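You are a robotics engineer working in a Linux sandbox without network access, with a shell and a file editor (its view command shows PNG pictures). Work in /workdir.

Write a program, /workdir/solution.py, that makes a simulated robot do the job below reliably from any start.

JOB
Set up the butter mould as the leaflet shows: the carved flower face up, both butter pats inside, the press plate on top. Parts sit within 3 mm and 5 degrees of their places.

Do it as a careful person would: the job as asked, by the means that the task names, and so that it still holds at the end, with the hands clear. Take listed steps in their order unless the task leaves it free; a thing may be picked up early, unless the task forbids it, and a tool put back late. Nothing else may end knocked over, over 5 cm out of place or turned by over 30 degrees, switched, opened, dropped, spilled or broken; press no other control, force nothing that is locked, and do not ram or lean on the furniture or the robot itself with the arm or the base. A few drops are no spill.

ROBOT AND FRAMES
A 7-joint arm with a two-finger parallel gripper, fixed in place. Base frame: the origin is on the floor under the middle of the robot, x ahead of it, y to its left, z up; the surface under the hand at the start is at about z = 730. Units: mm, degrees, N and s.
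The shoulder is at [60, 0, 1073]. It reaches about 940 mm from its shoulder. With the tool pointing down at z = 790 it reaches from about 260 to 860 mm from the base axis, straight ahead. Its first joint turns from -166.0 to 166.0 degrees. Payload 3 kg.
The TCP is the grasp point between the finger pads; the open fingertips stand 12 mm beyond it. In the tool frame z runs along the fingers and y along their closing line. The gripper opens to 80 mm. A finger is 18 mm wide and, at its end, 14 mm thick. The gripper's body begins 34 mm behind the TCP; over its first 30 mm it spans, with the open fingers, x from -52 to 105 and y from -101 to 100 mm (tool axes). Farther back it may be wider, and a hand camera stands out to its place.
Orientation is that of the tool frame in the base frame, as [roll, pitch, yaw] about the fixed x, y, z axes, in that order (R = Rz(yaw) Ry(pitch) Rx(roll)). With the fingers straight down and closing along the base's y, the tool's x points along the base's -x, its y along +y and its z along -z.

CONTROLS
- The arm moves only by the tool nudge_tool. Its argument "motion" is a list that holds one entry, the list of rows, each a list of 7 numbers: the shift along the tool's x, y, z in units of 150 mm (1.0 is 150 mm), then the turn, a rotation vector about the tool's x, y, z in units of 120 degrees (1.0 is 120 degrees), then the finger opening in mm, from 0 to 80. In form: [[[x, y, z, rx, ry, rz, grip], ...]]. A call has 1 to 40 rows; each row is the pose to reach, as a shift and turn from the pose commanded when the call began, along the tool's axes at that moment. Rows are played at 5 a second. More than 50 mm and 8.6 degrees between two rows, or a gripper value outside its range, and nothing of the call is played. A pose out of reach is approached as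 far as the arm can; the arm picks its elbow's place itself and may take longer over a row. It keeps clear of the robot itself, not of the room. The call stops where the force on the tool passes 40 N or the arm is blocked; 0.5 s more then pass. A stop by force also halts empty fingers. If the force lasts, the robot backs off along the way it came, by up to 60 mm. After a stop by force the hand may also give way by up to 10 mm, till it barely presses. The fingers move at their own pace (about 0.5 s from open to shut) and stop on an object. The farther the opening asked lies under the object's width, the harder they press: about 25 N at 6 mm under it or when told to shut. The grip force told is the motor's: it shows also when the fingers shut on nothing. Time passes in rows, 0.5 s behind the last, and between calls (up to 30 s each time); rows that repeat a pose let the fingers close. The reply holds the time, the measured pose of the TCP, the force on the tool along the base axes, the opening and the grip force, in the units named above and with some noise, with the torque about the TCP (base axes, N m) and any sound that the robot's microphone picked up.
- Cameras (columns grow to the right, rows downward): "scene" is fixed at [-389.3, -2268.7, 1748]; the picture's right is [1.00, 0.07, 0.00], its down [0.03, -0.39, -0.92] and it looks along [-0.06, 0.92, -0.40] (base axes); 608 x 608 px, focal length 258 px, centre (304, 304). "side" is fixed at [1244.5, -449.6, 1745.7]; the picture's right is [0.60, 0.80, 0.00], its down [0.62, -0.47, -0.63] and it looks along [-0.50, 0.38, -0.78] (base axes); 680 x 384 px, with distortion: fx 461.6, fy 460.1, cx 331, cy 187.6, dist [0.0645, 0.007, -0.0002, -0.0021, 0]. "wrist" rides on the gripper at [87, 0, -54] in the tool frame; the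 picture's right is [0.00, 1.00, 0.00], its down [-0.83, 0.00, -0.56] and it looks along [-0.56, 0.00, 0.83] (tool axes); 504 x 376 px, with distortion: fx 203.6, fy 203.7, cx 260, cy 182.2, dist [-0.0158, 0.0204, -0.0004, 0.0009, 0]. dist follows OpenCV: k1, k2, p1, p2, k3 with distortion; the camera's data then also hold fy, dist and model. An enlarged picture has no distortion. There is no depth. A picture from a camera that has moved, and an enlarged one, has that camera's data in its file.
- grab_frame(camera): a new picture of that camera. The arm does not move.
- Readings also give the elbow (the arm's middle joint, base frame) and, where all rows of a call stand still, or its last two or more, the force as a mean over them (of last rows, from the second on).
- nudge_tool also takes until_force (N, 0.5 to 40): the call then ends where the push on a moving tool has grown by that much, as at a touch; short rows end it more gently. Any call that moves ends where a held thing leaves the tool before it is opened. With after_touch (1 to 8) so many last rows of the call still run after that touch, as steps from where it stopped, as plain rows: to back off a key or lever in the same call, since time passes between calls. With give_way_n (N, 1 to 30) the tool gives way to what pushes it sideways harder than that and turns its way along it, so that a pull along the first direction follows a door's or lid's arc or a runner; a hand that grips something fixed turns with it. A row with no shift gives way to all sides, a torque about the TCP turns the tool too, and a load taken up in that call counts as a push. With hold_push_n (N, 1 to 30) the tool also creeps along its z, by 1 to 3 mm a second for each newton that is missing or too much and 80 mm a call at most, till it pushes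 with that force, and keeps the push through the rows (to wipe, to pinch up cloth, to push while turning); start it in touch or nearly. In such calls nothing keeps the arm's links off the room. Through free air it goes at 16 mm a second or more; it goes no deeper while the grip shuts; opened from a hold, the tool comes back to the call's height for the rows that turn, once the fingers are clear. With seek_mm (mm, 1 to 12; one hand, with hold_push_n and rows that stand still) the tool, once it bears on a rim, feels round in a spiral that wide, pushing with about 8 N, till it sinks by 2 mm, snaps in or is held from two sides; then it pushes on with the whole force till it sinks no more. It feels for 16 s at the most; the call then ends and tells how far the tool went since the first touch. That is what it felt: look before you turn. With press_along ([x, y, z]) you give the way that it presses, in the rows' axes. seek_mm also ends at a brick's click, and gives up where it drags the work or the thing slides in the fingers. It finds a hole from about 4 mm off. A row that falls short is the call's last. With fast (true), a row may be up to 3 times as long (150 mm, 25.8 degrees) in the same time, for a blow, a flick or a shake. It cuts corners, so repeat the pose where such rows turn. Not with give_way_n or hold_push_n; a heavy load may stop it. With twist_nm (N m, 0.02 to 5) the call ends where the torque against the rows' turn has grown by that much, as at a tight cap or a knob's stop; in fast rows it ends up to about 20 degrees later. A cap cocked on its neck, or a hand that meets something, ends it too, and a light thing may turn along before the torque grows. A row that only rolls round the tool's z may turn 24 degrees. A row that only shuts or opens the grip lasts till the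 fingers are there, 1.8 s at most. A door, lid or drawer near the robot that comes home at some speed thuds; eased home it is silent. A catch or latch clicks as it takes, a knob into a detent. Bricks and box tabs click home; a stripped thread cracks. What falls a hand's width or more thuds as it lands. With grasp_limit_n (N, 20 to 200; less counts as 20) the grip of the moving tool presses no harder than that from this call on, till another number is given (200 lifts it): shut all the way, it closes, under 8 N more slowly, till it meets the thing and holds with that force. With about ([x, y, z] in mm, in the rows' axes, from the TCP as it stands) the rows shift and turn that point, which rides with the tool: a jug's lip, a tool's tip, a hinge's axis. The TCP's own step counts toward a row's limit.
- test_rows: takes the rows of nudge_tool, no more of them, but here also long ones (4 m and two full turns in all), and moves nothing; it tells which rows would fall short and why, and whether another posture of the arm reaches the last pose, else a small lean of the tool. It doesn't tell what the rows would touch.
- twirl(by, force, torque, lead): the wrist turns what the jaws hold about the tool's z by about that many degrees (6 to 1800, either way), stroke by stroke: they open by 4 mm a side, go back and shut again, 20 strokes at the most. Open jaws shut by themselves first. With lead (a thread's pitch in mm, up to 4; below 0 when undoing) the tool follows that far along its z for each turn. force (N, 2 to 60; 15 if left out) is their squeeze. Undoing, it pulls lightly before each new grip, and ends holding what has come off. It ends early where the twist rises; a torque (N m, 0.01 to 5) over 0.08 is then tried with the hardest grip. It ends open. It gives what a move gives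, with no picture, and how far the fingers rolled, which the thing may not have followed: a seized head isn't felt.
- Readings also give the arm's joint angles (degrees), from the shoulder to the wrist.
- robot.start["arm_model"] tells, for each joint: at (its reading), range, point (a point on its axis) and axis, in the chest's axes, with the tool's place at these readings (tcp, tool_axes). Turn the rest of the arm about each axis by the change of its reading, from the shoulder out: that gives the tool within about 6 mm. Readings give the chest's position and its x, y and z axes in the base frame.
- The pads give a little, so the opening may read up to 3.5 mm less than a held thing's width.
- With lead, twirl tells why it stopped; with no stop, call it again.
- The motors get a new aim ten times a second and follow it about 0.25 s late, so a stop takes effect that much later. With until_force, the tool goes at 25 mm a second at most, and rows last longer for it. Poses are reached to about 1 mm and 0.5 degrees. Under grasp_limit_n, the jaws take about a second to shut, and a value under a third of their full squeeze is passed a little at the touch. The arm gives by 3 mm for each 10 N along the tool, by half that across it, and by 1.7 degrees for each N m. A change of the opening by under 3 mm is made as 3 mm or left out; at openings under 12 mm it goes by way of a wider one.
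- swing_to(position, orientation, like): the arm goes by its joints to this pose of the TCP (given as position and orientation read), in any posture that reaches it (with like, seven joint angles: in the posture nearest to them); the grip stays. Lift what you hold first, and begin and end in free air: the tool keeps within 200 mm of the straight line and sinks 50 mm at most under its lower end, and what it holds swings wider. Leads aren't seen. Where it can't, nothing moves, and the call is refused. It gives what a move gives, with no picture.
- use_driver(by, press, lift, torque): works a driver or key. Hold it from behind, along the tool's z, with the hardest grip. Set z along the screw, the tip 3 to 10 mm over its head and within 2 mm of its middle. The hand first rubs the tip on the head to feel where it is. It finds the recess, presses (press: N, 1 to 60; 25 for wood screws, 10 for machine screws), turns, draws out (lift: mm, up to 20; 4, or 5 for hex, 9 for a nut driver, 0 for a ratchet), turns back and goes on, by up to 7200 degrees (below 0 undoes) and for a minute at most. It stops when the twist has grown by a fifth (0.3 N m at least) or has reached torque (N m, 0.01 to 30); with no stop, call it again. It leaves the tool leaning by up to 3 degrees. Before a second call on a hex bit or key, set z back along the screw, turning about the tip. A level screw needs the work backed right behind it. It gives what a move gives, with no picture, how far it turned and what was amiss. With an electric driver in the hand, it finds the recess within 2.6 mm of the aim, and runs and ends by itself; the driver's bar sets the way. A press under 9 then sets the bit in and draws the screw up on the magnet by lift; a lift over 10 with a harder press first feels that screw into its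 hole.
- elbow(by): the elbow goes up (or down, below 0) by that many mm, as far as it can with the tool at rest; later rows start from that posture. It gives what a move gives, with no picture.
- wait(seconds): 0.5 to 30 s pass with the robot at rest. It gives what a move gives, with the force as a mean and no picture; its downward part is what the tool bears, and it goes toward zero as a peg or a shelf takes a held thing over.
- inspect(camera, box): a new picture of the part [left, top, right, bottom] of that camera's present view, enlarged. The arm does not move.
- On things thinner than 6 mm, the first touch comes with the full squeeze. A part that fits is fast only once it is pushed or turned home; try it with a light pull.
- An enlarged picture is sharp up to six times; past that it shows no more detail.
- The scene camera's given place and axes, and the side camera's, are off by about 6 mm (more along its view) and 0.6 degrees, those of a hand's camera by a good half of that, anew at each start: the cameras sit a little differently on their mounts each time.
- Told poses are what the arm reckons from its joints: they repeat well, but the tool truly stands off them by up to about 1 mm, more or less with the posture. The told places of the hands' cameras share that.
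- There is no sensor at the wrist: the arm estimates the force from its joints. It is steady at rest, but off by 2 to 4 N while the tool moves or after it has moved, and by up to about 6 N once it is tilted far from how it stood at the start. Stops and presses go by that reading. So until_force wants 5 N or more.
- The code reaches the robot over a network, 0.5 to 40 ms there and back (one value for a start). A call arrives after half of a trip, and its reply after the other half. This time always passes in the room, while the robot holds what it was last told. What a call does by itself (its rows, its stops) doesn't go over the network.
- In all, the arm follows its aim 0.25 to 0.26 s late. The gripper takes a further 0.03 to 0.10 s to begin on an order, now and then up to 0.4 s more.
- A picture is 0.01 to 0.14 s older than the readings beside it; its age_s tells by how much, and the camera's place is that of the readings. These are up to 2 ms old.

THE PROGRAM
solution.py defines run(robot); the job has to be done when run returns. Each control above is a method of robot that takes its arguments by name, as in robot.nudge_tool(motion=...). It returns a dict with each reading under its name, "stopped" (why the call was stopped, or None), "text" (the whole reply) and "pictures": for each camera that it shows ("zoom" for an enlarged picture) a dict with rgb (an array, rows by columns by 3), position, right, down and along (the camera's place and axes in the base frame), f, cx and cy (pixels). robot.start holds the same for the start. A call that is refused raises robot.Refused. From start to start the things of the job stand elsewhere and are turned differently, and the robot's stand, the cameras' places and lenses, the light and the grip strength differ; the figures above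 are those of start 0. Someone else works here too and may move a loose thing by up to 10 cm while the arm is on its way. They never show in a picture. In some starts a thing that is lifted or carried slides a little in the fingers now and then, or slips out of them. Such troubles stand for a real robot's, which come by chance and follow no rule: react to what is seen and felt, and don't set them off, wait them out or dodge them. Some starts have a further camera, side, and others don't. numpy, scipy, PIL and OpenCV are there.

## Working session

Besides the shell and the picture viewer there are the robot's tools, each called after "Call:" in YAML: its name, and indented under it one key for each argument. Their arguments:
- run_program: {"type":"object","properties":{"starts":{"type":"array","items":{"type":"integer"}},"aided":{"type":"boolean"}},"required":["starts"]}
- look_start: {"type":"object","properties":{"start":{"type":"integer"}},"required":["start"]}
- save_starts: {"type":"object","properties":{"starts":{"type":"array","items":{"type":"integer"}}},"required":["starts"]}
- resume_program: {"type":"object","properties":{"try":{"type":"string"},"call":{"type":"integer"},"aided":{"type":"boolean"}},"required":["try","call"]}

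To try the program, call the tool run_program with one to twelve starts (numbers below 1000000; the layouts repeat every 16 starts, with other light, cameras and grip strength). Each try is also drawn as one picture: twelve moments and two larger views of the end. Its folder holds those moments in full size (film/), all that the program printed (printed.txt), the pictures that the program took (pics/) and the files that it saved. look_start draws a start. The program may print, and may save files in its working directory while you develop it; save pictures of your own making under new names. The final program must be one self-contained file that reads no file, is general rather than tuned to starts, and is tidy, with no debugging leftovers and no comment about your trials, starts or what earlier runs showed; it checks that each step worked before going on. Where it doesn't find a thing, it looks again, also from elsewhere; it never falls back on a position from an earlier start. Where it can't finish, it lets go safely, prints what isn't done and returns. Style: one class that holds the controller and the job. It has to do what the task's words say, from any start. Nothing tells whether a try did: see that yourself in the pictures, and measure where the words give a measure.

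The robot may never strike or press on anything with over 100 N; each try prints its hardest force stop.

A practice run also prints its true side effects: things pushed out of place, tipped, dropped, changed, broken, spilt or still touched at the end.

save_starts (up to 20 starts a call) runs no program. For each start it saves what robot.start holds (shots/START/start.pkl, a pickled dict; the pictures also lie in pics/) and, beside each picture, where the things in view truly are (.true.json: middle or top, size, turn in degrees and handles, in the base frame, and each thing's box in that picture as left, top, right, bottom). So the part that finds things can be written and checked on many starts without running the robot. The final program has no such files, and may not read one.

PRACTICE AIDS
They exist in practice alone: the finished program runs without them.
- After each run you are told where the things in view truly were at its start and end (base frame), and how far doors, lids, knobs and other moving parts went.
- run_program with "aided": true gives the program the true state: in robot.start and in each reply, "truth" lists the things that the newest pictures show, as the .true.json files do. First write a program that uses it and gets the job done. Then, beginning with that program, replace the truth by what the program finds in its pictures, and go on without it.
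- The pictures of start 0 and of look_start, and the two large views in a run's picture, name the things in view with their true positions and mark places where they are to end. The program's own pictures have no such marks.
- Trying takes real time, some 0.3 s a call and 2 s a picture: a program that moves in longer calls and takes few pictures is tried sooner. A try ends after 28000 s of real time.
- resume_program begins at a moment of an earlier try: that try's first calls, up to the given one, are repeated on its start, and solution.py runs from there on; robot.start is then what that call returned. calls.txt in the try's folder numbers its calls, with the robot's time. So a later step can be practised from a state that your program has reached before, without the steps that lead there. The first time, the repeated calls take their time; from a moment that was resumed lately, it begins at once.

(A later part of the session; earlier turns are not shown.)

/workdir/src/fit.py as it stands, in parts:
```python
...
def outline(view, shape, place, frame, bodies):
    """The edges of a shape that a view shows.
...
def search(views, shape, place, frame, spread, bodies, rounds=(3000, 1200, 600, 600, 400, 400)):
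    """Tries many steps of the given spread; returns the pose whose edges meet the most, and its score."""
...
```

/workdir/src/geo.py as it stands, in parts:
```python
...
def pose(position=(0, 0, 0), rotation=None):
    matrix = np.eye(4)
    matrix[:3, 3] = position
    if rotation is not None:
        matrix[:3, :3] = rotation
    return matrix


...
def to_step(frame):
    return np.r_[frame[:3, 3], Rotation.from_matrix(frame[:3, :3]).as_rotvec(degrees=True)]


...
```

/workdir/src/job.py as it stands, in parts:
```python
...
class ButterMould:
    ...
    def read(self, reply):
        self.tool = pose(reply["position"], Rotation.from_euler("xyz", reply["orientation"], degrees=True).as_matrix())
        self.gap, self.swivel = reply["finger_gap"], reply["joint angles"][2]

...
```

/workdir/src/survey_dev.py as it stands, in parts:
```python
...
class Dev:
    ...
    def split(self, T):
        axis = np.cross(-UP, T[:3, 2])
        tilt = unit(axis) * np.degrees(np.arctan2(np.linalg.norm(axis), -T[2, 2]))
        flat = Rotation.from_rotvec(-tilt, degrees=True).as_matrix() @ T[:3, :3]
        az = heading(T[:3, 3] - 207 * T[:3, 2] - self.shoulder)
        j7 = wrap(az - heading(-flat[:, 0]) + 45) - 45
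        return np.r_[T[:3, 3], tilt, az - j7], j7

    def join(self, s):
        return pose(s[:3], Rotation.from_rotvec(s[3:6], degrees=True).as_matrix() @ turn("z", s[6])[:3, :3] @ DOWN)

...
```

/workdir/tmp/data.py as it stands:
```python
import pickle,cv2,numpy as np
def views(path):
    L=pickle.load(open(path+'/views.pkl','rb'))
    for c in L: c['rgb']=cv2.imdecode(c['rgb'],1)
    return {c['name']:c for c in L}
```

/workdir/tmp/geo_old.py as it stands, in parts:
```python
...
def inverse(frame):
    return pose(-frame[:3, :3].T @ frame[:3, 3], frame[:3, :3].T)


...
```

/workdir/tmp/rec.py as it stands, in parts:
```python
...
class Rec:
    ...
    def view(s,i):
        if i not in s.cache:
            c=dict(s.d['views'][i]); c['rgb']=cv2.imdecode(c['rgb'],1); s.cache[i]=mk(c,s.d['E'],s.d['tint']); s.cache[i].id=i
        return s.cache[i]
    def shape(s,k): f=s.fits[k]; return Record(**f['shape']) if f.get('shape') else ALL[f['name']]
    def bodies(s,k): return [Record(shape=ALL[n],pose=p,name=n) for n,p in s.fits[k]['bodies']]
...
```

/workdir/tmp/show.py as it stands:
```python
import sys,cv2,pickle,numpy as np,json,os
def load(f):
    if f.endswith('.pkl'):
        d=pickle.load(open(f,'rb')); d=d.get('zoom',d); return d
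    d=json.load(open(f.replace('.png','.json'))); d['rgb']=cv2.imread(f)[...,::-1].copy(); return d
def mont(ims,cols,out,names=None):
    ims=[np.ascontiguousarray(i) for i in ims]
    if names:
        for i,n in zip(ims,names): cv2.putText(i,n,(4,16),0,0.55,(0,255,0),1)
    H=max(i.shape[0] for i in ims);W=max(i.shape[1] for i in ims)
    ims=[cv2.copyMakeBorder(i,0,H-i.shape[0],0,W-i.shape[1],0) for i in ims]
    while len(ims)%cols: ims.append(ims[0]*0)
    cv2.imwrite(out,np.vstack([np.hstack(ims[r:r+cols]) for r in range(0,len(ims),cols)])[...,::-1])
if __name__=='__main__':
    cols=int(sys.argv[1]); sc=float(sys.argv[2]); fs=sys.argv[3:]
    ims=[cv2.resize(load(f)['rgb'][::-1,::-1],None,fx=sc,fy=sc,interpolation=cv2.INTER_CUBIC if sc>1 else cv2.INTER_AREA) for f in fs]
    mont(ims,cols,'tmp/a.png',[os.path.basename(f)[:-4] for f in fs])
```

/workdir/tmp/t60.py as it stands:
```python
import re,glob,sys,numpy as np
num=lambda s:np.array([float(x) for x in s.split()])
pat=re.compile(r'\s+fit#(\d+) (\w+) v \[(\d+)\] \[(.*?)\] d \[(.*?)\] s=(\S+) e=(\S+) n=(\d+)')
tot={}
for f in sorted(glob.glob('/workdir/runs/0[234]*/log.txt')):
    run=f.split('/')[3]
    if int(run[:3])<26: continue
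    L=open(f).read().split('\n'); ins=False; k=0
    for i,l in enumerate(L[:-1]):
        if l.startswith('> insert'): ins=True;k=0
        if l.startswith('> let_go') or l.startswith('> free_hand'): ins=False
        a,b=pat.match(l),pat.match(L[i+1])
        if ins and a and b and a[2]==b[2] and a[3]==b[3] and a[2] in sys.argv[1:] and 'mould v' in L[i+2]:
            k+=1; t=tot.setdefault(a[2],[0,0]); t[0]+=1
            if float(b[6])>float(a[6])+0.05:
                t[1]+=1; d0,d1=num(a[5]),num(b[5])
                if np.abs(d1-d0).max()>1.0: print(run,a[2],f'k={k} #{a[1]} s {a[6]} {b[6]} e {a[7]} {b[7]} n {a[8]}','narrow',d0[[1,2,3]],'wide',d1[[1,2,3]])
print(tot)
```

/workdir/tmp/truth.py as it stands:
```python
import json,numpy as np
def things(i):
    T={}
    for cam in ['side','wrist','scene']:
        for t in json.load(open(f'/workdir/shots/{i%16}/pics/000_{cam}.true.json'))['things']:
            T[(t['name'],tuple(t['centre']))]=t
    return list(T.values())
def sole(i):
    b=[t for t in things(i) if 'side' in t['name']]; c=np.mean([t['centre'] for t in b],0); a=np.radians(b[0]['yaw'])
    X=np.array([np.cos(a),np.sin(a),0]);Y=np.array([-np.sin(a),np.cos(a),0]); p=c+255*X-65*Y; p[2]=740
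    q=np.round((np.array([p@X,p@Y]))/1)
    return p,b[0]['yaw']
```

```bash
cd /workdir; sed -n 1,175p src/fit.py
```

```text
# ---------------------------------------------------------------- the hand

def hand_boxes(gap, lens):
    """The hand in the tool frame, for a finger opening and the camera's place."""
    half = gap / 2
    boxes = [box(-18, 18, -101, 101, -46, -34), box(-23, 23, -101, 101, -75, -46),
             box(-33, 33, -101, 101, -112, -75), box(-55, 55, -70, 70, -260, -112),
             box(-52, -30, -16, 16, -82, -46), box(23, 80, -6, 6, -102, -68)]
    for s in BOTH:
        boxes += [box(-9, 9, s * half, s * (half + 14), -7, 12),
                  box(-10, 10, s * (half + 6), s * (half + 19), -15, -7),
                  box(-11, 11, s * (half + 10), s * (half + 25), -34, -15)]
    return np.array([*boxes, box(-13, 21, -13, 13, -30, 6) + lens])


# ---------------------------------------------------------------- fitting shapes to pictures

def project(view, points):
    seen = carry(inverse(view.camera), points)
    return view.centre + view.f * seen[..., :2] / np.maximum(seen[..., 2:], 1.0)


def sample(image, pixels):
    """The image's values at a 2-D array of pixels; zero outside the picture."""
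    pixels = pixels.astype(np.float32)
    return cv2.remap(image, pixels[..., 0], pixels[..., 1], cv2.INTER_LINEAR)


def values_at(view, image, points):
    """An image's values at points that its view shows."""
    columns, rows = np.rint(project(view, points)).astype(int).T
    return image[rows, columns]


def likeness(tints, colour):
    """How well each tint fits a colour, from 0 to 1."""
    return np.exp(-0.5 * np.square((tints - np.clip(tints, *colour)) / (0.03, 0.06, 0.08)).sum(-1)).astype(np.float32)


def visible(view, points, bodies):
    """Tells which points the view shows, given the bodies that may hide them."""
    pixels = project(view, points)
    shown = ((pixels > 6) & (pixels < np.array(view.image.shape[1::-1]) - 7)).all(1)
    for body in [*bodies, view.hand]:
        back = inverse(body.pose)
        eye, hidden = carry(back, view.camera[:3, 3]), np.flatnonzero(shown)
        for boxes in (body.shape.bounds[None], body.shape.boxes):
            if len(hidden):
                enter, leave = ray_spans(eye, carry(back, points[hidden]) - eye, boxes)
                hidden = hidden[((enter < leave) & (enter < 1) & (leave > 0)).any(1)]
        shown[hidden] = False
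    return shown


def outline(view, shape, place, frame, bodies):
    """The edges of a shape that a view shows.

    For each edge point: its pixel, the outward normal there, how far it moves along that normal
    for a step of the shape in the given frame, the pixels per mm, and how much it counts.
    """
    corner, along, face1, face2 = shape.edges.transpose(1, 0, 2)
    outward = unit(face1 + face2)
    core = corner - shape.bevel * (face1 + face2)
    sight = unit(carry(inverse(place), view.camera[:3, 3]) - core)
    facing = np.array([(sight * face1).sum(1), (sight * face2).sum(1)])
    rim = facing.min(0) < 0.05
    grazing = unit(np.cross(along, sight))
    grazing *= np.sign((grazing * outward).sum(1))[:, None]
    points = carry(place, core + shape.bevel * np.where(rim[:, None], grazing, outward))
    keep = (facing.max(0) > 0.08) & (np.abs((sight * along).sum(1)) < 0.97) & (rim | (shape.bevel < 2))
    keep[keep] = visible(view, carry(place, (corner + 0.5 * outward)[keep]),
                         [*bodies, Record(shape=shape, pose=place)])
    points, to_camera = points[keep], view.camera[:3, :3]
    seen = carry(inverse(view.camera), points)
    along = along[keep] @ place[:3, :3].T @ to_camera
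    tangent = unit(along[:, :2] - seen[:, :2] / seen[:, 2:] * along[:, 2:])
    normal = np.c_[-tangent[:, 1], tangent[:, 0]]
    scale = view.f / seen[:, 2]
    pull = np.c_[normal, -(normal * seen[:, :2]).sum(1) / seen[:, 2]] @ to_camera.T * scale[:, None]
    sign = np.where((pull @ place[:3, :3] * outward[keep]).sum(1) < 0, -1.0, 1.0)[:, None]
    pull = sign * pull @ frame[:3, :3]
    slope = np.c_[pull, np.radians(np.cross(carry(inverse(frame), points), pull))]
    lit = ((np.array([face1, face2]) @ place[2, :3] > 0.6) & (facing > 0.08)).any(0)
    return Record(view=view, pixels=project(view, points), normal=sign * normal, slope=slope, scale=scale,
                  weight=np.select([lit & rim, lit, rim], [1.0, 0.7, 0.5], 0.25)[keep])


def outlines(views, shape, place, frame, bodies):
    lines = [outline(view, shape, place, frame, bodies) for view in views]
    return [line for line in lines if len(line.pixels) > 2]


def edge_strength(line, reach):
    """The colour step at each whole-pixel offset up to reach along an outline's normals, and its peaks."""
    offsets = np.arange(-reach - 1, reach + 2.0)[None, :, None] * line.normal[:, None]
    aside = line.normal[:, None, ::-1] * [-1, 1]
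    limit = np.array(line.view.image.shape[1::-1]) - 1
    colours = sum(sample(line.view.image, np.clip(line.pixels[:, None] + offsets + k * aside, 0, limit))
                  for k in (-2, 0, 2)) / 3
    level = gaussian_filter1d(colours, 6, axis=1)[:, 1:-1] + 20
    strength = np.linalg.norm((colours[:, 2:] - colours[:, :-2]) / level, axis=-1) / 2
    peak = strength >= maximum_filter1d(strength, 3, axis=1)
    peak[:, [0, -1]] = False
    return strength, peak * strength ** 2 / (strength ** 2 + 0.02 ** 2)


def search(views, shape, place, frame, spread, bodies, rounds=(3000, 1200, 600, 600, 400, 400)):
    """Tries many steps of the given spread; returns the pose whose edges meet the most, and its score."""
    random = np.random.default_rng(0)
    lines = outlines(views, shape, place, frame, bodies)
    if not lines:
        return place, 0.0
    slope = np.vstack([line.slope for line in lines]).astype(np.float32)
    scale = np.median(np.concatenate([line.scale for line in lines]))
    weight = np.concatenate([line.weight for line in lines])
    reach = int(np.clip(3 * np.linalg.norm(slope * spread, axis=1).max(), 6, 90))
    peaks = np.vstack([edge_strength(line, reach)[1] for line in lines])
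    peaks = np.pad(peaks - 0.5 * gaussian_filter1d(peaks, 4 * scale, axis=1), ((0, 0), (1, 1)))
    mean, cover = np.zeros(6), np.diag(np.square(spread))
    for count in rounds:
        width = np.sqrt(np.median((slope @ cover * slope).sum(1)))
        blur = max(0.3 * width, 0.4 * scale, 1.0)
        field = np.minimum(gaussian_filter1d(peaks, blur, axis=1) * blur * 2.5, 1.0)
        steps = random.multivariate_normal(mean, cover, count)
        index = np.clip(np.rint(steps.astype(np.float32) @ slope.T).astype(int) + reach + 1, 0, 2 * reach + 2)
        met = field[np.arange(len(slope)), index] @ weight / (weight.sum() + 4)
        score = met - 0.004 * ((steps / spread) ** 2).sum(1)
        best = steps[np.argsort(-score)[:25]]
        mean, cover = best[:8].mean(0), np.cov(best.T) + 0.1 * cover
    return frame @ from_step(best[0]) @ inverse(frame) @ place, score.max()


def refine(views, shape, place, expected, frame, spread, bodies):
    """Draws the shape onto the nearest edges, held to the expected pose by the given spread.

    Returns a body, with the share of its outline that lies on edges, the mean distance that is left
    to them and the fit's information matrix.
    """
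    support, error, points, information = 0.0, 1.0, 0, np.zeros((6, 6))
    hold = 1 / np.square(spread)
    for window in (1.5, 1.0, 0.7, 0.6):
        information, pull, hits = np.zeros((6, 6)), np.zeros(6), []
        for line in outlines(views, shape, place, frame, bodies):
            width = np.maximum(window * line.scale, 1.2)
            reach = int(2 * width.max() + 2)
            strength, peaks = edge_strength(line, reach)
            offsets = np.arange(-reach, reach + 1)
            choice = peaks * np.sqrt(strength) * np.exp(-0.5 * (offsets / width[:, None]) ** 2)
            rows, at = np.arange(len(choice)), choice.argmax(1).clip(1, 2 * reach - 1)
            before, here, after = (strength[rows, at + k] for k in (-1, 0, 1))
            curve = np.minimum(2 * (before + after - 2 * here), -1e-6)
            offset = offsets[at] + np.clip((before - after) / curve, -0.5, 0.5)
            weight = line.weight * peaks[rows, at] / (1 + (offset / width) ** 2) ** 2 / (0.36 * (1 + line.scale ** 2))
            information += line.slope.T @ (line.slope * weight[:, None])
            pull += line.slope.T @ (weight * offset)
            hits.append([peaks[rows, at] * (np.abs(offset) < 1.3 * width), line.weight,
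                         np.minimum(np.abs(offset) / line.scale, 1), line.weight * line.scale * peaks[rows, at] + 1e-9])
        if not hits:
            break
        hit, counts, miss, sharpness = np.hstack(hits)
        support, error, points = np.average(hit, weights=counts), np.average(miss, weights=sharpness), len(hit)
        strayed = to_step(inverse(frame) @ place @ inverse(expected) @ frame)
        step = np.linalg.solve(information + np.diag(hold), pull - hold * strayed)
        place = frame @ from_step(step) @ inverse(frame) @ place
    return Record(shape=shape, pose=place, support=support, error=error, points=points, information=information)


def fit(views, shape, expected, spread, bodies, frame=None):
    """Finds a shape near its expected pose. The spread tells how far off that may be, along and
    about the axes of the frame, which is the shape's own at its middle if none is given."""
    frame = expected @ pose(shape.middle) if frame is None else frame
    spread = np.array(spread, float)
    places = [search(views, shape, expected, frame, spread, bodies)[0]]
```

```bash
cd /workdir; python3 tmp/t60.py flower side clamp press | cut -c1-150; sed -n 175,184p src/fit.py
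```

```text
027_start16 clamp k=1 #1196 s 0.87 0.99 e 0.22 0.20 n 94 narrow [-0.95  3.51 -0.35] wide [-0.13  8.58 -3.29]
027_start16 clamp k=1 #1420 s 0.87 0.95 e 0.25 0.19 n 96 narrow [1.34 3.41 0.83] wide [ 2.52  7.91 -0.42]
027_start16 clamp k=1 #1531 s 0.84 0.98 e 0.30 0.18 n 94 narrow [ 0.31  2.99 -0.41] wide [ 1.89  8.6  -0.71]
027_start19 clamp k=17 #1492 s 0.91 0.99 e 0.25 0.21 n 92 narrow [-2.29  0.53 -2.17] wide [-3.43  0.22 -4.34]
028_start20 clamp k=1 #322 s 0.80 0.99 e 0.38 0.16 n 94 narrow [2.54 1.64 1.89] wide [5.18 5.6  6.63]
028_start20 clamp k=5 #342 s 0.87 0.94 e 0.25 0.23 n 104 narrow [ 0.21 -0.22 -0.32] wide [ 1.71 -2.24  3.07]
030_start16 press k=4 #720 s 0.79 0.90 e 0.31 0.21 n 111 narrow [-0.46  0.21 -1.45] wide [3.05 4.72 2.53]
030_start16 press k=5 #725 s 0.84 0.95 e 0.23 0.16 n 127 narrow [-1.77 -1.08 -1.94] wide [-3.27 -5.44 -1.84]
031_start25 clamp k=4 #664 s 0.75 0.98 e 0.41 0.20 n 93 narrow [-2.7   3.23 -2.48] wide [ -7.67   2.18 -10.22]
035_start100 press k=7 #453 s 0.80 0.87 e 0.28 0.26 n 127 narrow [-0.3   2.63 -2.26] wide [-2.9  -4.04 -0.67]
035_start103 press k=4 #386 s 0.84 0.91 e 0.26 0.23 n 112 narrow [ 0.    0.02 -0.35] wide [1.67 2.4  1.96]
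035_start106 press k=3 #356 s 0.82 0.92 e 0.28 0.23 n 120 narrow [-0.46 -0.77 -0.55] wide [3.25 4.05 1.6 ]
035_start106 press k=4 #361 s 0.68 0.79 e 0.38 0.32 n 90 narrow [ 0.04  0.37 -0.45] wide [3.11 2.31 1.79]
035_start106 press k=7 #376 s 0.89 0.98 e 0.31 0.13 n 127 narrow [1.52 1.56 1.57] wide [-4.58 -5.19 -2.98]
038_start3012 side k=2 #138 s 0.91 0.99 e 0.26 0.18 n 54 narrow [ 0.29 -0.33  0.17] wide [  0.42 -17.14   0.16]
038_start3018 clamp k=1 #266 s 0.75 0.99 e 0.40 0.13 n 88 narrow [ 0.21 -3.06 -0.33] wide [-2.85 -8.69 -1.67]
{'flower': [172, 2], 'side': [482, 2], 'clamp': [688, 8], 'press': [157, 7]}
    places = [search(views, shape, expected, frame, spread, bodies)[0]]
    if spread.max() > 3:
        narrow = np.minimum(spread, np.maximum(spread / 4, 1))
        places = [search(views, shape, place, frame, narrow, bodies)[0] for place in (*places, expected)]
    fits = [refine(views, shape, place, expected, frame, spread, bodies) for place in places]
    return max(fits, key=lambda found: (found.support - 0.3 * found.error) * min(found.points, 50))


def telling_edges(views, shape, places, bodies):
    """For each pair of poses, how much better the views bear out the edges that only the first of them has."""
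```

```bash
cd /workdir; export OMP_NUM_THREADS=1; cat > tmp/t61.py <<'E'
exec(open('/workdir/tmp/rec.py').read().split("if __name__")[0])
out=[]
for run,ks in (('038_start3012',(200,201)),('038_start3012',(446,447)),('035_start106',(172,173))):
    r=Rec(run)
    for k in ks:
        f=r.fits[k]; v=r.view(f['views'][0]); l=outline(v,r.shape(k),f['pose'],f['pose'],r.bodies(k))
        c=l.pixels.mean(0); x0=int(c[0]-35); y0=int(l.pixels[:,1].min()-15); y1=int(l.pixels[:,1].max()+10); S=4
        im=cv2.resize(np.clip(v.rgb[y0:y1,x0:x0+70].astype(float)*1.8,0,255).astype(np.uint8),None,fx=S,fy=S,interpolation=cv2.INTER_CUBIC)
        for p in l.pixels: cv2.circle(im,(int((p[0]-x0+.5)*S),int((p[1]-y0+.5)*S)),1,(0,255,0),-1)
        out.append(im[::-1,::-1])
H=max(i.shape[0] for i in out)
from PIL import Image
Image.fromarray(np.hstack([np.pad(i,((0,H-i.shape[0]),(0,0),(0,0))) for i in out])).save('/workdir/tmp/a.png')
E
python3 tmp/t61.py
```

```text
(no output)
```

View /workdir/tmp/a.png

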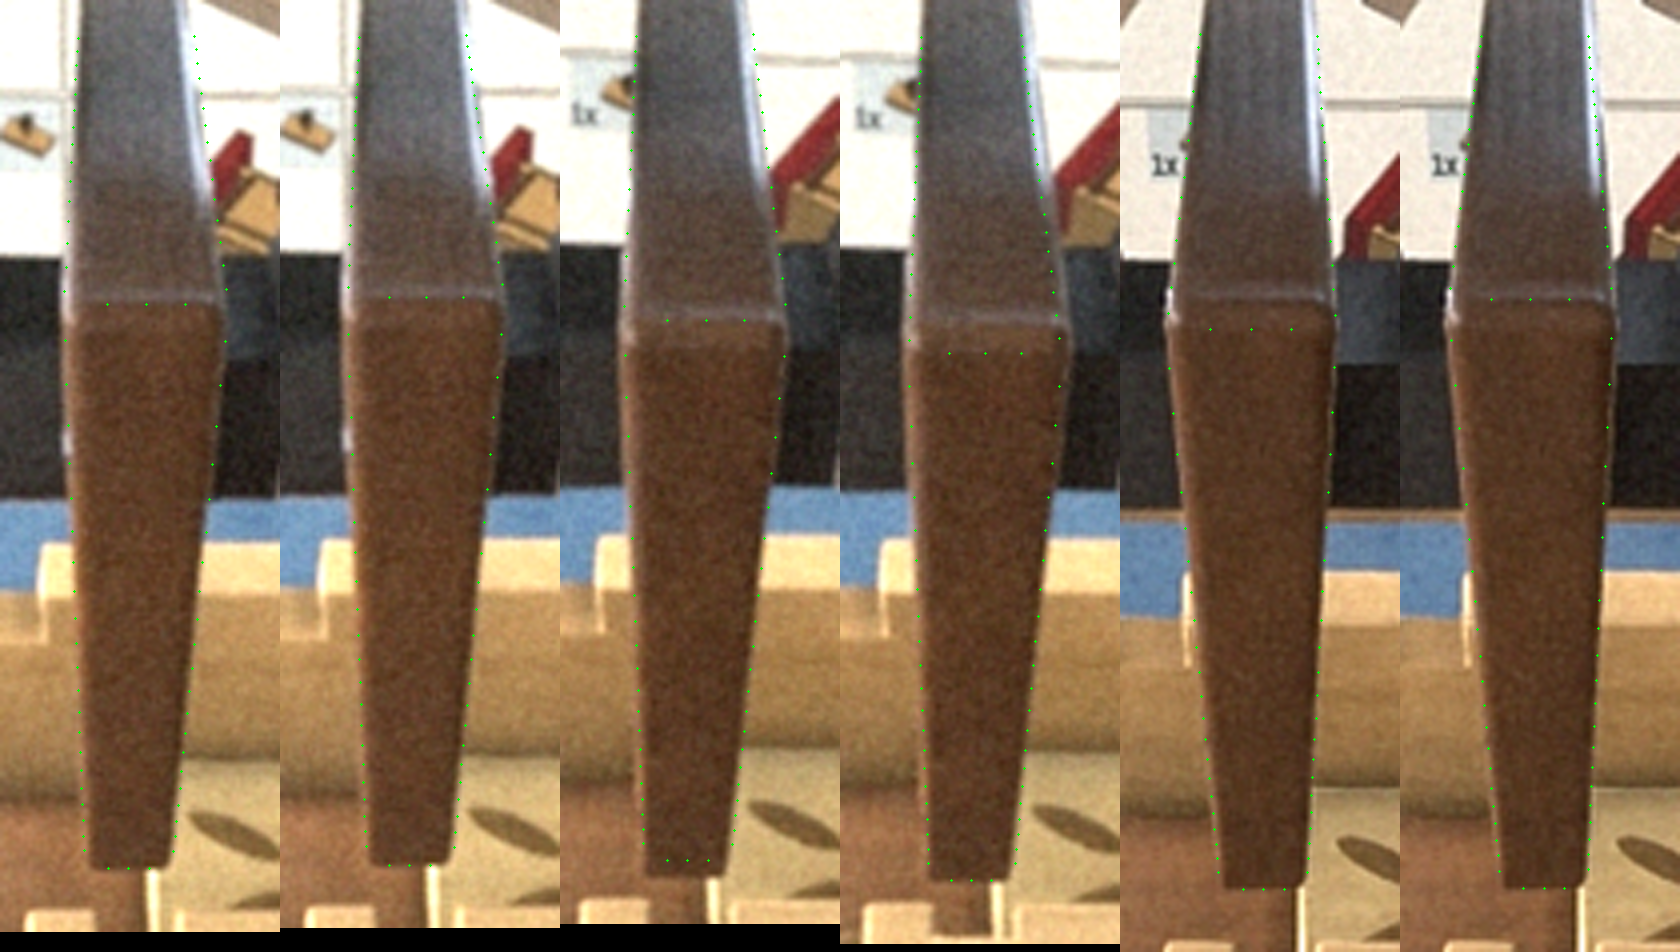

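```bash
cd /workdir; cat > tmp/t62.py <<'E'
import re,glob,sys,numpy as np
num=lambda s:np.array([float(x) for x in s.split()])
rows=[]
for f in sorted(glob.glob('/workdir/runs/0[234]*/log.txt')):
    run=f.split('/')[3]
    if int(run[:3])<32: continue
    L=open(f).read().split('\n')
    for i,l in enumerate(L):
        if l.startswith('> pick end'):
            seg=[]
            for m in L[i+1:i+200]:
                if m.startswith('> check_mould') or m.startswith('!'): break
                seg.append(m)
            t='\n'.join(seg)
            looks=re.findall(r'fit#\d+ end v \[\d+\] \[(.*?)\] d \[(.*?)\]',t.split('< pick')[0])
            if len(looks)<2 or '> insert' not in t or abs(num(looks[-1][0])[1]+65)>6: continue
            ins=t.split('> insert')[1]
            md=re.findall(r'mould v \[\d+\] d \[(.*?)\]',ins); sw=re.findall(r'see_work seat \[(.*?)\] grip \[(.*?)\]',ins)
            if len(sw)<3: continue
            g=np.array([num(s[1]) for s in sw]); s=np.array([num(s[0]) for s in sw])
            last=re.findall(r'play \d+ u \[(.*?)\]',ins)[-1]
            print(run,f'close y {num(looks[-1][0])[1]+65:5.1f} mould d {num(md[0])[1]:5.1f} | grip y',np.round(g[[0,2,-1],1],1),'z',np.round(g[[0,2,-1],2],1),f'n={len(sw):2d} lean',np.round(s[-4:,1],1),'tool',num(last)[1:])
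E
python3 tmp/t62.py | cut -c1-170
```

```text
032_start27 close y   0.7 mould d   0.1 | grip y [-0.4 -0.9 -1.5] z [44.1 43.1 43.9] n= 7 lean [0.2 0.1 0.2 0.1] tool [-0.18 73.67]
032_start27 close y   0.6 mould d   0.2 | grip y [-0.5 -1.2 -1. ] z [43.8 44.2 45. ] n= 7 lean [0.2 0.2 0.1 0.4] tool [-0.68 73.91]
032_start28 close y   0.4 mould d   0.2 | grip y [ 0.4  0.3 -0. ] z [43.5 43.9 43.2] n= 7 lean [-0.  -0.1 -0.  -0.2] tool [ 1.64 73.25]
032_start28 close y  -0.3 mould d  -0.1 | grip y [-1.2 -1.5 -2.4] z [44.2 44.4 45. ] n= 7 lean [-0.   0.   0.2 -0.3] tool [-0.62 73.87]
032_start29 close y  -0.2 mould d   0.5 | grip y [-0.5 -0.9 -0.3] z [43.8 44.  44.4] n= 7 lean [0.2 0.2 0.2 0. ] tool [-0.61 73.56]
032_start29 close y  -0.8 mould d   0.1 | grip y [-2.6 -3.6 -2.8] z [45.6 46.4 44.6] n= 7 lean [ 0.1  0.2  0.4 -0.7] tool [-2.65 74.42]
032_start30 close y  -0.8 mould d   0.0 | grip y [ 0.  -0.2 -0.1] z [44.4 44.6 45.4] n= 7 lean [ 0.2  0.1  0.1 -0.4] tool [ 0.91 74.34]
032_start30 close y  -1.7 mould d  -0.3 | grip y [-0.2 -1.2 -2.3] z [44.3 44.6 45. ] n= 7 lean [ 0.1  0.  -0.1  0.4] tool [ 0.08 73.84]
033_start18 close y   1.6 mould d   0.3 | grip y [-2.7 -3.6 -3.7] z [47.1 48.1 45.4] n=10 lean [-1.2 -1.2  0.4 -0.3] tool [-1.28 74.69]
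033_start31 close y  -1.9 mould d   0.1 | grip y [-1.  -1.4 -1.7] z [54.  54.1 54. ] n= 7 lean [ 0.  0. -0. -0.] tool [-0.85 83.82]
034_start31 close y  -2.3 mould d  -0.6 | grip y [-0.2 -0.3 -2.6] z [44.6 44.6 44.8] n= 7 lean [-0.1  0.3 -1.   0.2] tool [ 0.53 74.25]
034_start33 close y  -1.0 mould d   0.5 | grip y [-0.9 -1.2 -1.8] z [43.8 44.  44.3] n= 7 lean [ 0.1  0.1  0.1 -0. ] tool [-0.74 73.93]
034_start34 close y   1.4 mould d   0.4 | grip y [ 0.1 -0.2 -0.2] z [43.4 43.6 43.5] n= 7 lean [0.2 0.3 0.2 0.2] tool [-0.65 73.81]
034_start34 close y  -3.7 mould d   0.4 | grip y [-0.4  2.4 -2. ] z [21.6 17.1 25.5] n=15 lean [ 0.3 -1.7  0.2  0.2] tool [  2.2  130.19]
034_start35 close y   2.9 mould d   0.4 | grip y [-3.1 -3.5 -2. ] z [46.5 46.6 44.4] n= 7 lean [ 0.3  0.3 -0.2 -0.4] tool [-2.27 74.76]
035_start100 close y   1.1 mould d  -0.2 | grip y [ 0.2  0.1 -1. ] z [44.1 44.2 44.3] n= 7 lean [0.4 0.3 0.2 0.3] tool [-0.4  73.46]
035_start100 close y   1.8 mould d   0.6 | grip y [-3.9 -3.7 -2.6] z [47.  47.5 44.3] n=10 lean [-0.6 -0.3 -0.7  0.2] tool [-0.28 74.05]
035_start101 close y   2.3 mould d   0.4 | grip y [-0.8 -0.7 -0.8] z [44.2 44.6 44.8] n= 7 lean [0.3 0.2 0.3 0.1] tool [-0.84 73.71]
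035_start101 close y   1.7 mould d   0.4 | grip y [-1.  -1.5 -2.3] z [44.4 44.6 44.8] n= 7 lean [ 0.1  0.   0.  -0.9] tool [-0.59 73.51]
035_start102 close y  -1.6 mould d  -0.5 | grip y [-0.5 -1.2 -1.9] z [44.1 44.6 44.8] n= 7 lean [ 0.1  0.1 -0.  -0.1] tool [-0.79 74.18]
035_start102 close y  -0.1 mould d  -0.8 | grip y [-0.4 -0.7  0.2] z [44.8 44.5 44.7] n= 7 lean [ 0.   0.5 -0.7 -1. ] tool [ 0.99 73.76]
035_start103 close y  -0.8 mould d   0.1 | grip y [ 0.5  0.3 -0.4] z [44.2 44.2 44.8] n= 7 lean [0.2 0.1 0.  0. ] tool [ 1.1  73.53]
035_start103 close y  -0.8 mould d  -0.0 | grip y [-1.  -1.3 -1.1] z [43.6 43.9 43.4] n= 7 lean [-0.  -0.1  0.  -0.1] tool [-0.29 73.12]
035_start104 close y  -0.8 mould d  -0.5 | grip y [-0.4 -1.1 -1.5] z [44.3 44.7 44.4] n= 7 lean [ 0.1  0.1  0.  -0.1] tool [-0.48 73.76]
035_start104 close y   1.2 mould d  -0.1 | grip y [-0.3 -1.4 -2. ] z [44.3 44.1 43.8] n= 7 lean [-0.1 -0.   0.4 -0.1] tool [-0.42 73.45]
035_start105 close y   1.5 mould d   0.1 | grip y [-0.7 -0.9 -1.5] z [43.8 44.4 45.1] n= 7 lean [0.2 0.1 0.  0.2] tool [-0.65 74.01]
035_start105 close y   1.7 mould d   0.6 | grip y [-0.1 -0.8 -1.8] z [44.3 44.4 44.9] n= 7 lean [-0.2  0.1  0.3 -0.7] tool [-0.21 73.42]
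035_start106 close y  -0.0 mould d  -0.2 | grip y [-0.1 -0.4 -0.6] z [43.9 44.2 44.3] n= 7 lean [0.1 0.1 0.1 0.1] tool [-7.000e-02  7.407e+01]
035_start106 close y  -0.2 mould d   0.2 | grip y [-2.8 -3.5 -3.3] z [45.7 47.1 44.6] n= 7 lean [-0.3 -0.6 -0.6  0.4] tool [-1.01 74.11]
035_start107 close y   0.5 mould d   0.2 | grip y [-0.5 -0.5 -0.2] z [43.9 43.9 44. ] n= 7 lean [ 0.2  0.2  0.2 -0.2] tool [ 0.11 73.01]
035_start107 close y  -0.2 mould d   0.1 | grip y [-0.8 -1.1 -3. ] z [44.6 44.9 44.9] n= 7 lean [ 0.4  0.2 -0.  -0.2] tool [-0.44 74.57]
038_start3012 close y  -2.7 mould d   0.1 | grip y [-0.5 -3.7 -3.1] z [43.7 48.2 45.3] n= 7 lean [-0.2 -0.2 -1.1 -0.1] tool [-1.15 75.13]
038_start3012 close y  -2.6 mould d   0.1 | grip y [-2.7 -3.5 -4.5] z [46.3 47.9 46.3] n=19 lean [0.8 0.3 0.5 0.9] tool [ -3.69 128.52]
038_start3013 close y   0.2 mould d   0.1 | grip y [ 0.  -0.4 -0.5] z [44.4 44.8 45.1] n= 7 lean [0.1 0.  0.1 0.1] tool [ 0.59 73.55]
038_start3013 close y  -0.1 mould d   0.3 | grip y [-0.8 -1.5 -3.8] z [45.  45.2 45.5] n= 7 lean [-0.   0.   0.2 -0.4] tool [-0.83 74.68]
038_start3018 close y   0.5 mould d  -0.3 | grip y [0.4 0.  0.1] z [44.2 44.6 45.4] n= 7 lean [0.  0.1 0.1 0.1] tool [ 1.23 73.65]
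038_start3018 close y   0.3 mould d   0.1 | grip y [-0.5 -1.2 -2.6] z [44.3 44.  44.6] n= 7 lean [-0.1  0.3  0.3 -0.7] tool [-0.89 73.59]
```

```bash
cd /workdir; export OMP_NUM_THREADS=1; cat > tmp/t63.py <<'E'
exec(open('/workdir/tmp/rec.py').read().split("if __name__")[0])
import re,glob
pat=re.compile(r'\s+fit#(\d+) (\w+) v \[(\d+)\]')
kinds=sys.argv[1].split(',')
for f in sorted(glob.glob('/workdir/runs/0[234]*/log.txt')):
    run=f.split('/')[3]
    if int(run[:3])<26 or not os.path.exists(f[:-7]+'rec.pkl'): continue
    L=open(f).read().split('\n'); ins=False; seqs=[]
    for i,l in enumerate(L[:-2]):
        if l.startswith('> insert'): ins=True; seqs.append([])
        if l.startswith('> let_go') or l.startswith('> free_hand'): ins=False
        a,b=pat.match(l),pat.match(L[i+1])
        if ins and a and b and a[2]==b[2] and a[3]==b[3] and a[2] in kinds and 'mould v' in L[i+2]: seqs[-1].append(int(a[1]))
    seqs=[s for s in seqs if s]
    if not seqs: continue
    r=Rec(run)
    for s in seqs:
        f0=r.fits[s[0]]; grip=grip0=inverse(f0['frame'])@f0['expected']; notes=[]; sup=[]
        for k in s[:7]:
            F=r.fits[k]; v=r.view(F['views'][0]); tool=F['frame']; sh=r.shape(k); others=r.bodies(k)
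            sp=np.array(F['spread'],float)
            if F['name']=='end': sp[[0,2,4]]=0.3
            exp=tool@grip
            a=fit([v],sh,exp,sp,others,tool); b=fit([v],sh,exp,r.fits[k+1]['spread'],others,tool)
            line=outline(v,sh,a.pose,tool,others); st=to_step(inverse(tool)@b.pose@inverse(a.pose)@tool)
            shown=np.abs(line.slope@st/line.scale).max(initial=0); sup.append(a.support)
            take=b.support>a.support+0.05 and shown>2.5
            if b.support>a.support+0.05: notes.append(f'[{"*" if take else ""}{k} {a.support:.2f} {b.support:.2f} {shown:.1f} {np.round(st[[0,2,4]]).astype(int)}]')
            grip=inverse(tool)@(b if take else a).pose
        d=to_step(grip@inverse(grip0))[[0,2,4]]
        print(run,F['name'],np.round(d,1),f'{min(sup):.2f}',*notes,flush=True)
        r.cache.clear()
E
grep -q "^import.*os" tmp/lib.py || sed -i '1i import os' tmp/t63.py; timeout 570 python3 tmp/t63.py end > tmp/t63.out; grep -c . tmp/t63.out; grep "\] .*\[" tmp/t63.out | cut -c1-260; grep -v "\] .*\[" tmp/t63.out | awk '{print}' | tail -12
```

```text
105
026_start16 end [-15.5  -4.5 -14. ] 0.68 [*202 0.68 0.93 20.7 [-15  -5 -14]]
026_start19 end [-4.4 -0.1 -1.8] 0.85 [*152 0.85 0.94 4.6 [-4  0 -2]]
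026_start19 end [-0.2  0.   0.2] 0.91 [194 0.91 0.97 1.4 [-3  5  4]]
027_start16 end [-0.   0.3 -0.2] 0.91 [281 0.91 0.99 2.0 [-2  4  4]]
027_start19 end [-0.1  0.1  0.1] 0.88 [410 0.88 0.99 1.2 [-3  3  4]]
027_start19 end [-0.1  0.1 -0. ] 0.88 [435 0.88 0.95 1.4 [-5  5  2]] [440 0.89 0.97 1.4 [-5  5  3]]
028_start20 end [-0.1  0.3 -0.3] 0.93 [190 0.93 0.99 0.9 [-4  0 -3]]
028_start20 end [-3.3  4.2 -0.8] 0.86 [*252 0.86 0.95 2.9 [-3  4 -1]]
028_start23 end [-0.1  0.3 -0.2] 0.88 [169 0.88 0.94 1.2 [-1  0  0]] [174 0.92 0.99 2.0 [-5  1  0]]
030_start16 end [-0.3  0.1 -0. ] 0.88 [244 0.88 0.96 1.3 [-3  5  2]] [249 0.88 0.98 1.3 [-4  5  2]]
030_start16 end [-0.6  0.3 -0. ] 0.78 [270 0.87 0.96 2.1 [-5  6  2]] [280 0.86 0.99 2.1 [-4  6  1]] [290 0.84 0.98 2.0 [-5  5  1]] [295 0.78 0.99 2.1 [-4  5  1]]
030_start16 end [-0.2  0.4 -0.2] 0.89 [387 0.89 0.98 1.5 [-4  5  3]]
030_start19 end [-0.2  0.   0.2] 0.89 [396 0.89 0.99 1.9 [-3  5  2]]
031_start17 end [ -4.  -12.6   1.6] 0.79 [*346 0.80 0.96 13.0 [-3 -9 -2]] [*361 0.79 0.97 5.6 [-1 -4  3]] [366 0.88 0.99 1.0 [-3  3  4]]
031_start17 end [ 0.1  0.1 -0. ] 0.91 [736 0.91 0.99 1.4 [-3  1 -2]]
031_start19 end [-0.1  0.  -0.1] 0.91 [1190 0.91 0.99 1.0 [-1  0 -1]]
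031_start19 end [-0.1  0.1 -0.1] 0.87 [1373 0.87 0.95 1.1 [-3  4  4]]
031_start19 end [-0.3 -0.1  0.2] 0.83 [1409 0.92 0.98 1.4 [-3  5  2]] [1414 0.83 0.98 1.5 [-4  5  5]]
031_start19 end [-0.2 -0.2  0.2] 0.89 [1558 0.89 0.97 1.3 [-2  4  2]]
031_start19 end [-3.4  3.1  2.6] 0.85 [1604 0.91 0.99 2.3 [-4  6  2]] [*1619 0.85 0.96 4.3 [-2  5 -1]] [*1629 0.92 0.99 5.6 [-1 -3  4]]
032_start28 end [-3.6  0.1 -0.6] 0.91 [*175 0.91 0.97 3.3 [-3  0  0]]
032_start30 end [-0.   0.4 -0.3] 0.90 [211 0.92 0.99 0.9 [-1  1  0]] [216 0.90 0.99 1.9 [-5  1 -1]] [221 0.93 0.98 1.1 [-5  1 -3]]
033_start19 end [-0.1  4.9  2.1] 0.89 [*301 0.91 0.97 3.4 [0 5 2]] [316 0.89 0.99 1.8 [ 0 -3 -2]] [331 0.94 0.99 1.9 [ 0 -3 -2]]
033_start19 end [-0.3  0.2 -0.2] 0.86 [461 0.90 0.97 1.4 [-4  5  2]] [471 0.86 0.97 1.6 [-3  1  2]] [476 0.89 0.99 1.6 [-3  2  2]] [482 0.91 0.99 1.3 [-4  4  2]] [492 0.92 0.99 2.0 [-2  1  3]]
033_start31 end [-0.7  0.4  0.2] 0.94 [245 0.94 0.99 2.5 [-3  3 -3]]
033_start32 end [-2.2 -0.6  1.3] 0.88 [*258 0.88 0.96 3.1 [-2 -1  1]]
033_start32 end [-2.  -1.5  1.6] 0.93 [*374 0.93 0.99 3.5 [-2 -1  2]]
034_start34 end [-0.5 -0.   0.2] 0.93 [330 0.93 0.99 0.7 [-2  1  0]]
034_start35 end [-0.   0.1 -0.2] 0.89 [239 0.89 0.96 1.2 [-3  4  2]]
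035_start100 end [-0.2  0.1 -0.2] 0.93 [212 0.93 0.99 0.9 [-3  3  1]]
035_start103 end [-0.   0.1 -0.2] 0.92 [176 0.94 0.99 1.6 [-4  3  3]] [186 0.92 0.99 1.8 [-4  0 -1]]
035_start104 end [-0.2  0.3 -0.1] 0.88 [143 0.88 0.95 1.5 [-3  3  3]]
035_start104 end [-0.3  0.2  0.2] 0.94 [192 0.94 0.99 1.0 [-3  2  3]] [202 0.94 0.99 0.9 [-3  1  0]]
035_start105 end [-0.1  0.1 -0.1] 0.92 [179 0.94 0.99 0.7 [-3  1 -1]] [184 0.92 0.99 2.1 [-4  1  1]]
035_start106 end [-0.1  0.2 -0.1] 0.88 [172 0.88 0.99 1.8 [-3  2  2]]
038_start3012 end [-4.5  4.9  2. ] 0.89 [*205 0.89 0.97 4.4 [-4  0 -2]] [*210 0.94 0.99 4.2 [0 5 4]] [230 0.94 0.99 1.8 [-1 -3 -3]]
038_start3012 end [-2.4  0.9  6.9] 0.84 [446 0.91 0.97 1.9 [-2  5  2]] [456 0.84 0.99 1.7 [-2  4  2]] [467 0.89 0.99 2.2 [-1  4  2]] [*472 0.86 0.95 5.7 [ 0  4 -2]] [*477 0.85 0.99 11.1 [-3 -4  9]]
038_start3012 end [-0.2  0.3  0.1] 0.89 [515 0.90 0.96 1.7 [-2  5  2]] [520 0.89 0.99 2.1 [-2  5  2]] [525 0.90 0.97 2.0 [-2  4  2]]
038_start3013 end [-0.1  0.3 -0.1] 0.91 [273 0.91 0.97 1.0 [-1  1 -1]] [283 0.93 0.99 2.0 [-6  1  0]]
038_start3018 end [-4.3 -0.1 -0.6] 0.88 [221 0.88 0.99 2.1 [-5  3  3]] [226 0.91 0.98 1.9 [-2  0  1]] [*231 0.91 0.98 4.0 [-4  0 -1]]
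035_start101 end [-0.3 -0.1 -0. ] 0.95
035_start102 end [-0.1  0.5 -0.2] 0.94
035_start102 end [-0.1  0.2 -0.2] 0.93
035_start103 end [-0.1  0.2 -0.2] 0.99
035_start105 end [-0.2  0.1 -0.1] 0.96
035_start106 end [ 0.1  0.2 -0.2] 0.95
035_start107 end [-0.3 -0.2  0. ] 0.97
035_start107 end [-0.   0.3 -0.3] 0.96
038_start3012 end [ 0.   0.4 -0.2] 0.93
038_start3012 end [-0.   0.4 -0.2] 0.94
038_start3013 end [-0.   0.3 -0.2] 0.93
038_start3018 end [-0.   0.4 -0.3] 0.98
```

```bash
cd /workdir; cat > tmp/t64.py <<'E'
import re,glob,sys,numpy as np
num=lambda s:np.array([float(x) for x in s.split()])
from scipy.spatial.transform import Rotation as R
tot={}
for f in sorted(glob.glob('/workdir/runs/0[0-4]*/log.txt')):
    run=f.split('/')[3]
    if int(run[:3])<20: continue
    L=open(f).read().split('\n'); g=None; kind=None; seq=[]
    for l in L:
        m=re.match(r'> pick (\w+)',l)
        if m: kind=m[1]; seq=[]
        m=re.match(r'< plan cost=\S+ grip=\[(.*?)\]',l)
        if m: g=num(m[1])
        m=re.match(r'< see_work seat .* grip \[(.*?)\]',l)
        if m and g is not None:
            seq.append(num(m[1]))
            if len(seq)==3:
                s=seq[-1]; d=s[:3]-g[:3]; a=np.degrees((R.from_rotvec(s[3:],degrees=True)*R.from_rotvec(g[3:],degrees=True).inv()).magnitude())
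                t=tot.setdefault(kind,[0,0]); t[0]+=1
                if kind in('side','flower','clamp','pat') and (np.linalg.norm(d)>2.5 or a>2.5): t[1]+=1; print(run,kind,d.round(1),round(a,1),'| first',(seq[0][:3]-g[:3]).round(1))
print(tot)
E
python3 tmp/t64.py | tail -50
```

```text
023_start11 clamp [1.1 1.1 2.3] 0.6 | first [0.8 0.5 0.3]
023_start8 clamp [0.9 0.3 4. ] 0.9 | first [0.8 0.6 3. ]
023_start8 clamp [0.7 0.2 5.4] 2.6 | first [0.6 0.7 4.2]
024_start10 side [ 0.4 -0.2  8.3] 0.5 | first [ 1.2 -0.   8.9]
024_start10 clamp [-0.7 -1.6  7.9] 1.3 | first [-0.9 -1.   1.4]
024_start10 clamp [0.6 0.1 8.7] 3.0 | first [0.6 0.1 8.4]
024_start10 pat [ 0.5 -0.   2.6] 0.1 | first [0.8 0.5 3.1]
024_start2 clamp [ 1.  -0.9 -4.3] 1.8 | first [ 0.8 -0.9 -3.9]
024_start2 pat [-0.9  0.1  3.6] 0.9 | first [-0.8 -0.   4.4]
024_start4 clamp [-0.4  0.  -3.3] 1.8 | first [-0.5  0.7 -1.4]
024_start4 pat [-0.3 -0.6  3.6] 1.0 | first [-0.3 -0.1  3.8]
024_start4 pat [-0.5 -0.4  3.5] 0.0 | first [-0.6 -0.1  3.9]
026_start16 side [0.5 0.6 3.7] 0.5 | first [-0.4  0.3  0.7]
027_start16 side [-1.1 -0.6  3.5] 0.4 | first [ 0.3 -0.3  2. ]
027_start16 side [ 1.  -0.3  0.6] 2.6 | first [ 0.1 -0.5  0.6]
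027_start16 clamp [ 0.5 -1.6 -9.3] 2.6 | first [ 0.8 -2.2 -8.8]
027_start16 clamp [ 0.7 -3.  -8.3] 0.9 | first [ 0.3 -2.9 -8. ]
027_start16 clamp [ 0.7 -2.8 -9.4] 1.2 | first [ 0.4 -2.5 -8.6]
028_start20 side [2.  0.2 1.9] 0.3 | first [1.8 0.1 0.6]
028_start20 clamp [ 1.2  0.8 -5. ] 6.9 | first [ 1.   0.3 -5.1]
028_start23 clamp [0.2 3.3 3.1] 0.8 | first [0.1 2.4 2.2]
028_start23 pat [0.1 0.1 8.4] 0.2 | first [-0.1 -0.1  8.3]
028_start24 clamp [-0.3 -0.3  5.9] 1.5 | first [-0.2 -0.8  4.9]
030_start17 side [ 1.9 -0.3  1.7] 0.6 | first [ 0.9 -0.2  0.5]
030_start19 side [1.8 0.7 1.7] 1.5 | first [0.9 0.7 1.1]
032_start27 clamp [-0.3 -0.9  3.3] 0.2 | first [ 0.2 -0.1  1.1]
032_start28 pat [0.1 0.8 3.3] 0.0 | first [0.  0.2 3.9]
032_start30 side [-2.3  0.2  5.5] 1.9 | first [-1.7  0.1  2.7]
033_start18 clamp [ 0.8 -1.5 -3.6] 2.3 | first [ 0.6 -0.5 -2.8]
033_start19 clamp [-0.2  1.8  2.3] 1.0 | first [-0.4  1.2  1.7]
033_start31 pat [0.5 1.  2.6] 0.3 | first [0.7 0.6 3.5]
034_start34 clamp [ 0.1 -1.2 -4. ] 1.6 | first [-0.1  0.2 -4.1]
034_start35 pat [-0.2  0.5  3.6] 0.1 | first [-0.1  0.3  4.2]
035_start103 clamp [0.1 1.3 2.7] 0.7 | first [0.2 1.  1.5]
038_start3012 side [ 2.4  0.5 11.8] 3.7 | first [0.3 0.6 0.1]
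038_start3018 clamp [0.1 1.2 8.8] 1.7 | first [0.4 1.4 8.9]
{'flower': [57, 0], 'side': [133, 9], 'end': [123, 0], 'clamp': [104, 19], 'pat': [76, 8], 'press': [44, 0]}
```

```bash
cd /workdir; export OMP_NUM_THREADS=1; sed -i "s/if F\['name'\]=='end': sp\[\[0,2,4\]\]=0.3/if F['name']=='end': sp[[0,2,4]]=0.3,2,0.3/; s/take=b.support>a.support+0.05 and shown>2.5/take=b.support>a.support+0.11 and shown>2.5/; s/if b.support>a.support+0.05: notes/if b.support>a.support+0.09: notes/" tmp/t63.py; timeout 570 python3 tmp/t63.py end > tmp/t63.out; grep "\] .*\[" tmp/t63.out | cut -c1-220; python3 - <<'E'
import re,numpy as np
d=np.array([[float(x) for x in re.search(r'\[(.*?)\]',l)[1].split()] for l in open('/workdir/tmp/t63.out')])
print(len(d),np.median(d,0),np.percentile(d,[2,10,90,98],axis=0))
E
```

```text
026_start16 end [-15.4  -5.5 -14. ] 0.70 [*202 0.70 0.93 21.8 [-15  -6 -14]]
026_start19 end [-0.1  0.6  0. ] 0.84 [152 0.84 0.94 4.7 [-4 -1 -2]]
027_start16 end [-0.1  0.3 -0. ] 0.89 [281 0.89 0.99 1.9 [-1  4  2]]
027_start19 end [-0.1  1.  -0.1] 0.90 [410 0.90 0.99 2.9 [-3  2  4]]
027_start19 end [-0.2  0.2  0. ] 0.87 [440 0.87 0.96 1.4 [-5  5  3]]
030_start16 end [-0.2  1.2 -0. ] 0.87 [249 0.87 0.97 1.9 [-5  4  4]]
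030_start16 end [-4.8  2.1 -0.6] 0.83 [270 0.85 0.96 1.7 [-5  4  2]] [280 0.87 0.99 1.8 [-4  5  1]] [*290 0.83 0.96 3.6 [-4  1 -1]]
030_start16 end [-0.3  0.7 -0. ] 0.87 [387 0.87 0.98 1.4 [-4  4  2]]
031_start17 end [ -3.1 -14.7  -1.7] 0.83 [*346 0.83 0.96 10.2 [-3 -6 -2]]
031_start19 end [-0.1  0.1 -0.1] 0.85 [1373 0.85 0.95 1.1 [-3  3  4]]
031_start19 end [-0.4  2.9 -0. ] 0.89 [1604 0.89 0.99 1.3 [-4  4  2]]
033_start19 end [-0.3  2.3 -0.1] 0.86 [476 0.90 0.99 1.8 [-3  1  2]]
033_start31 end [-0.   2.4  0. ] 0.90 [235 0.90 0.99 1.6 [-1  0 -1]]
035_start106 end [-0.2  0.3 -0. ] 0.88 [172 0.88 0.99 1.8 [-3  2  2]]
038_start3018 end [-0.2  0.3  0.1] 0.87 [221 0.87 0.99 2.1 [-5  3  3]]
105 [-0.1  0.5 -0.1] [[-2.884 -3.208 -0.584]
 [-0.3   -0.1   -0.2  ]
 [ 0.     2.1    0.   ]
 [ 0.1    2.592  0.1  ]]
```

```bash
cd /workdir; cat > tmp/t65.py <<'E'
import re,glob,sys,numpy as np
pat=re.compile(r'\s+fit#(\d+) (\w+) v \[(\d+, \d+, \d+)\] \[(.*?)\] d \[(.*?)\] s=(\S+) e=(\S+) n=(\d+)')
for f in sorted(glob.glob('/workdir/runs/0[0-4]*/log.txt')):
    run=f.split('/')[3]
    if int(run[:3])<28: continue
    L=open(f).read().split('\n'); grp=[]
    for l in L:
        a=pat.match(l)
        if a and a[2]!='mould': grp.append(a)
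        elif l.startswith('< misfit') and grp:
            k=l.split()[2]; g=[x for x in grp if x[2]==k and x[3]==grp[-1][3]]
            if len(g)>1 and 0.6<=float(g[0][6])<=0.75 and max(float(x[6]) for x in g[1:])>0.82:
                b=max(g[1:],key=lambda x:float(x[6])); print(run,k,g[0][6],b[6],'['+' '.join(b[4].split())+']',l[9:])
            grp=[]
        elif l.startswith('>'): grp=[]
E
python3 tmp/t65.py | cut -c1-150 | tail -40
```

```text
030_start22 side 0.60 0.95 [0.74 32.88 20.67 -0.01 15.25 179.28] side [5.35 9.73]
031_start17 end 0.71 0.89 [60.02 -0.31 31.16 0.17 -1.19 -178.15] end [0.84 2.  ]
031_start19 side 0.61 0.86 [0.11 33.17 20.56 -0.29 14.91 179.31] side [5.44 9.51]
031_start19 side 0.60 0.87 [-0.32 33.08 20.34 -0.18 15.22 179.35] side [5.5 9.7]
034_start35 side 0.63 0.93 [0.68 33.29 20.69 -0.05 14.55 179.38] side [5.46 9.28]
035_start103 pat 0.69 1.00 [21.88 -3.34 45.16 0.31 0.92 0.21] pat [5.54 1.  ]
038_start3012 side 0.63 0.91 [0.71 33.16 20.61 0.01 14.6 179.38] side [5.36 9.31]
038_start3018 end 0.75 0.85 [69.3 -2.9 35.4 -1.79 -8.82 0.73] end [5.92 9.03]
```

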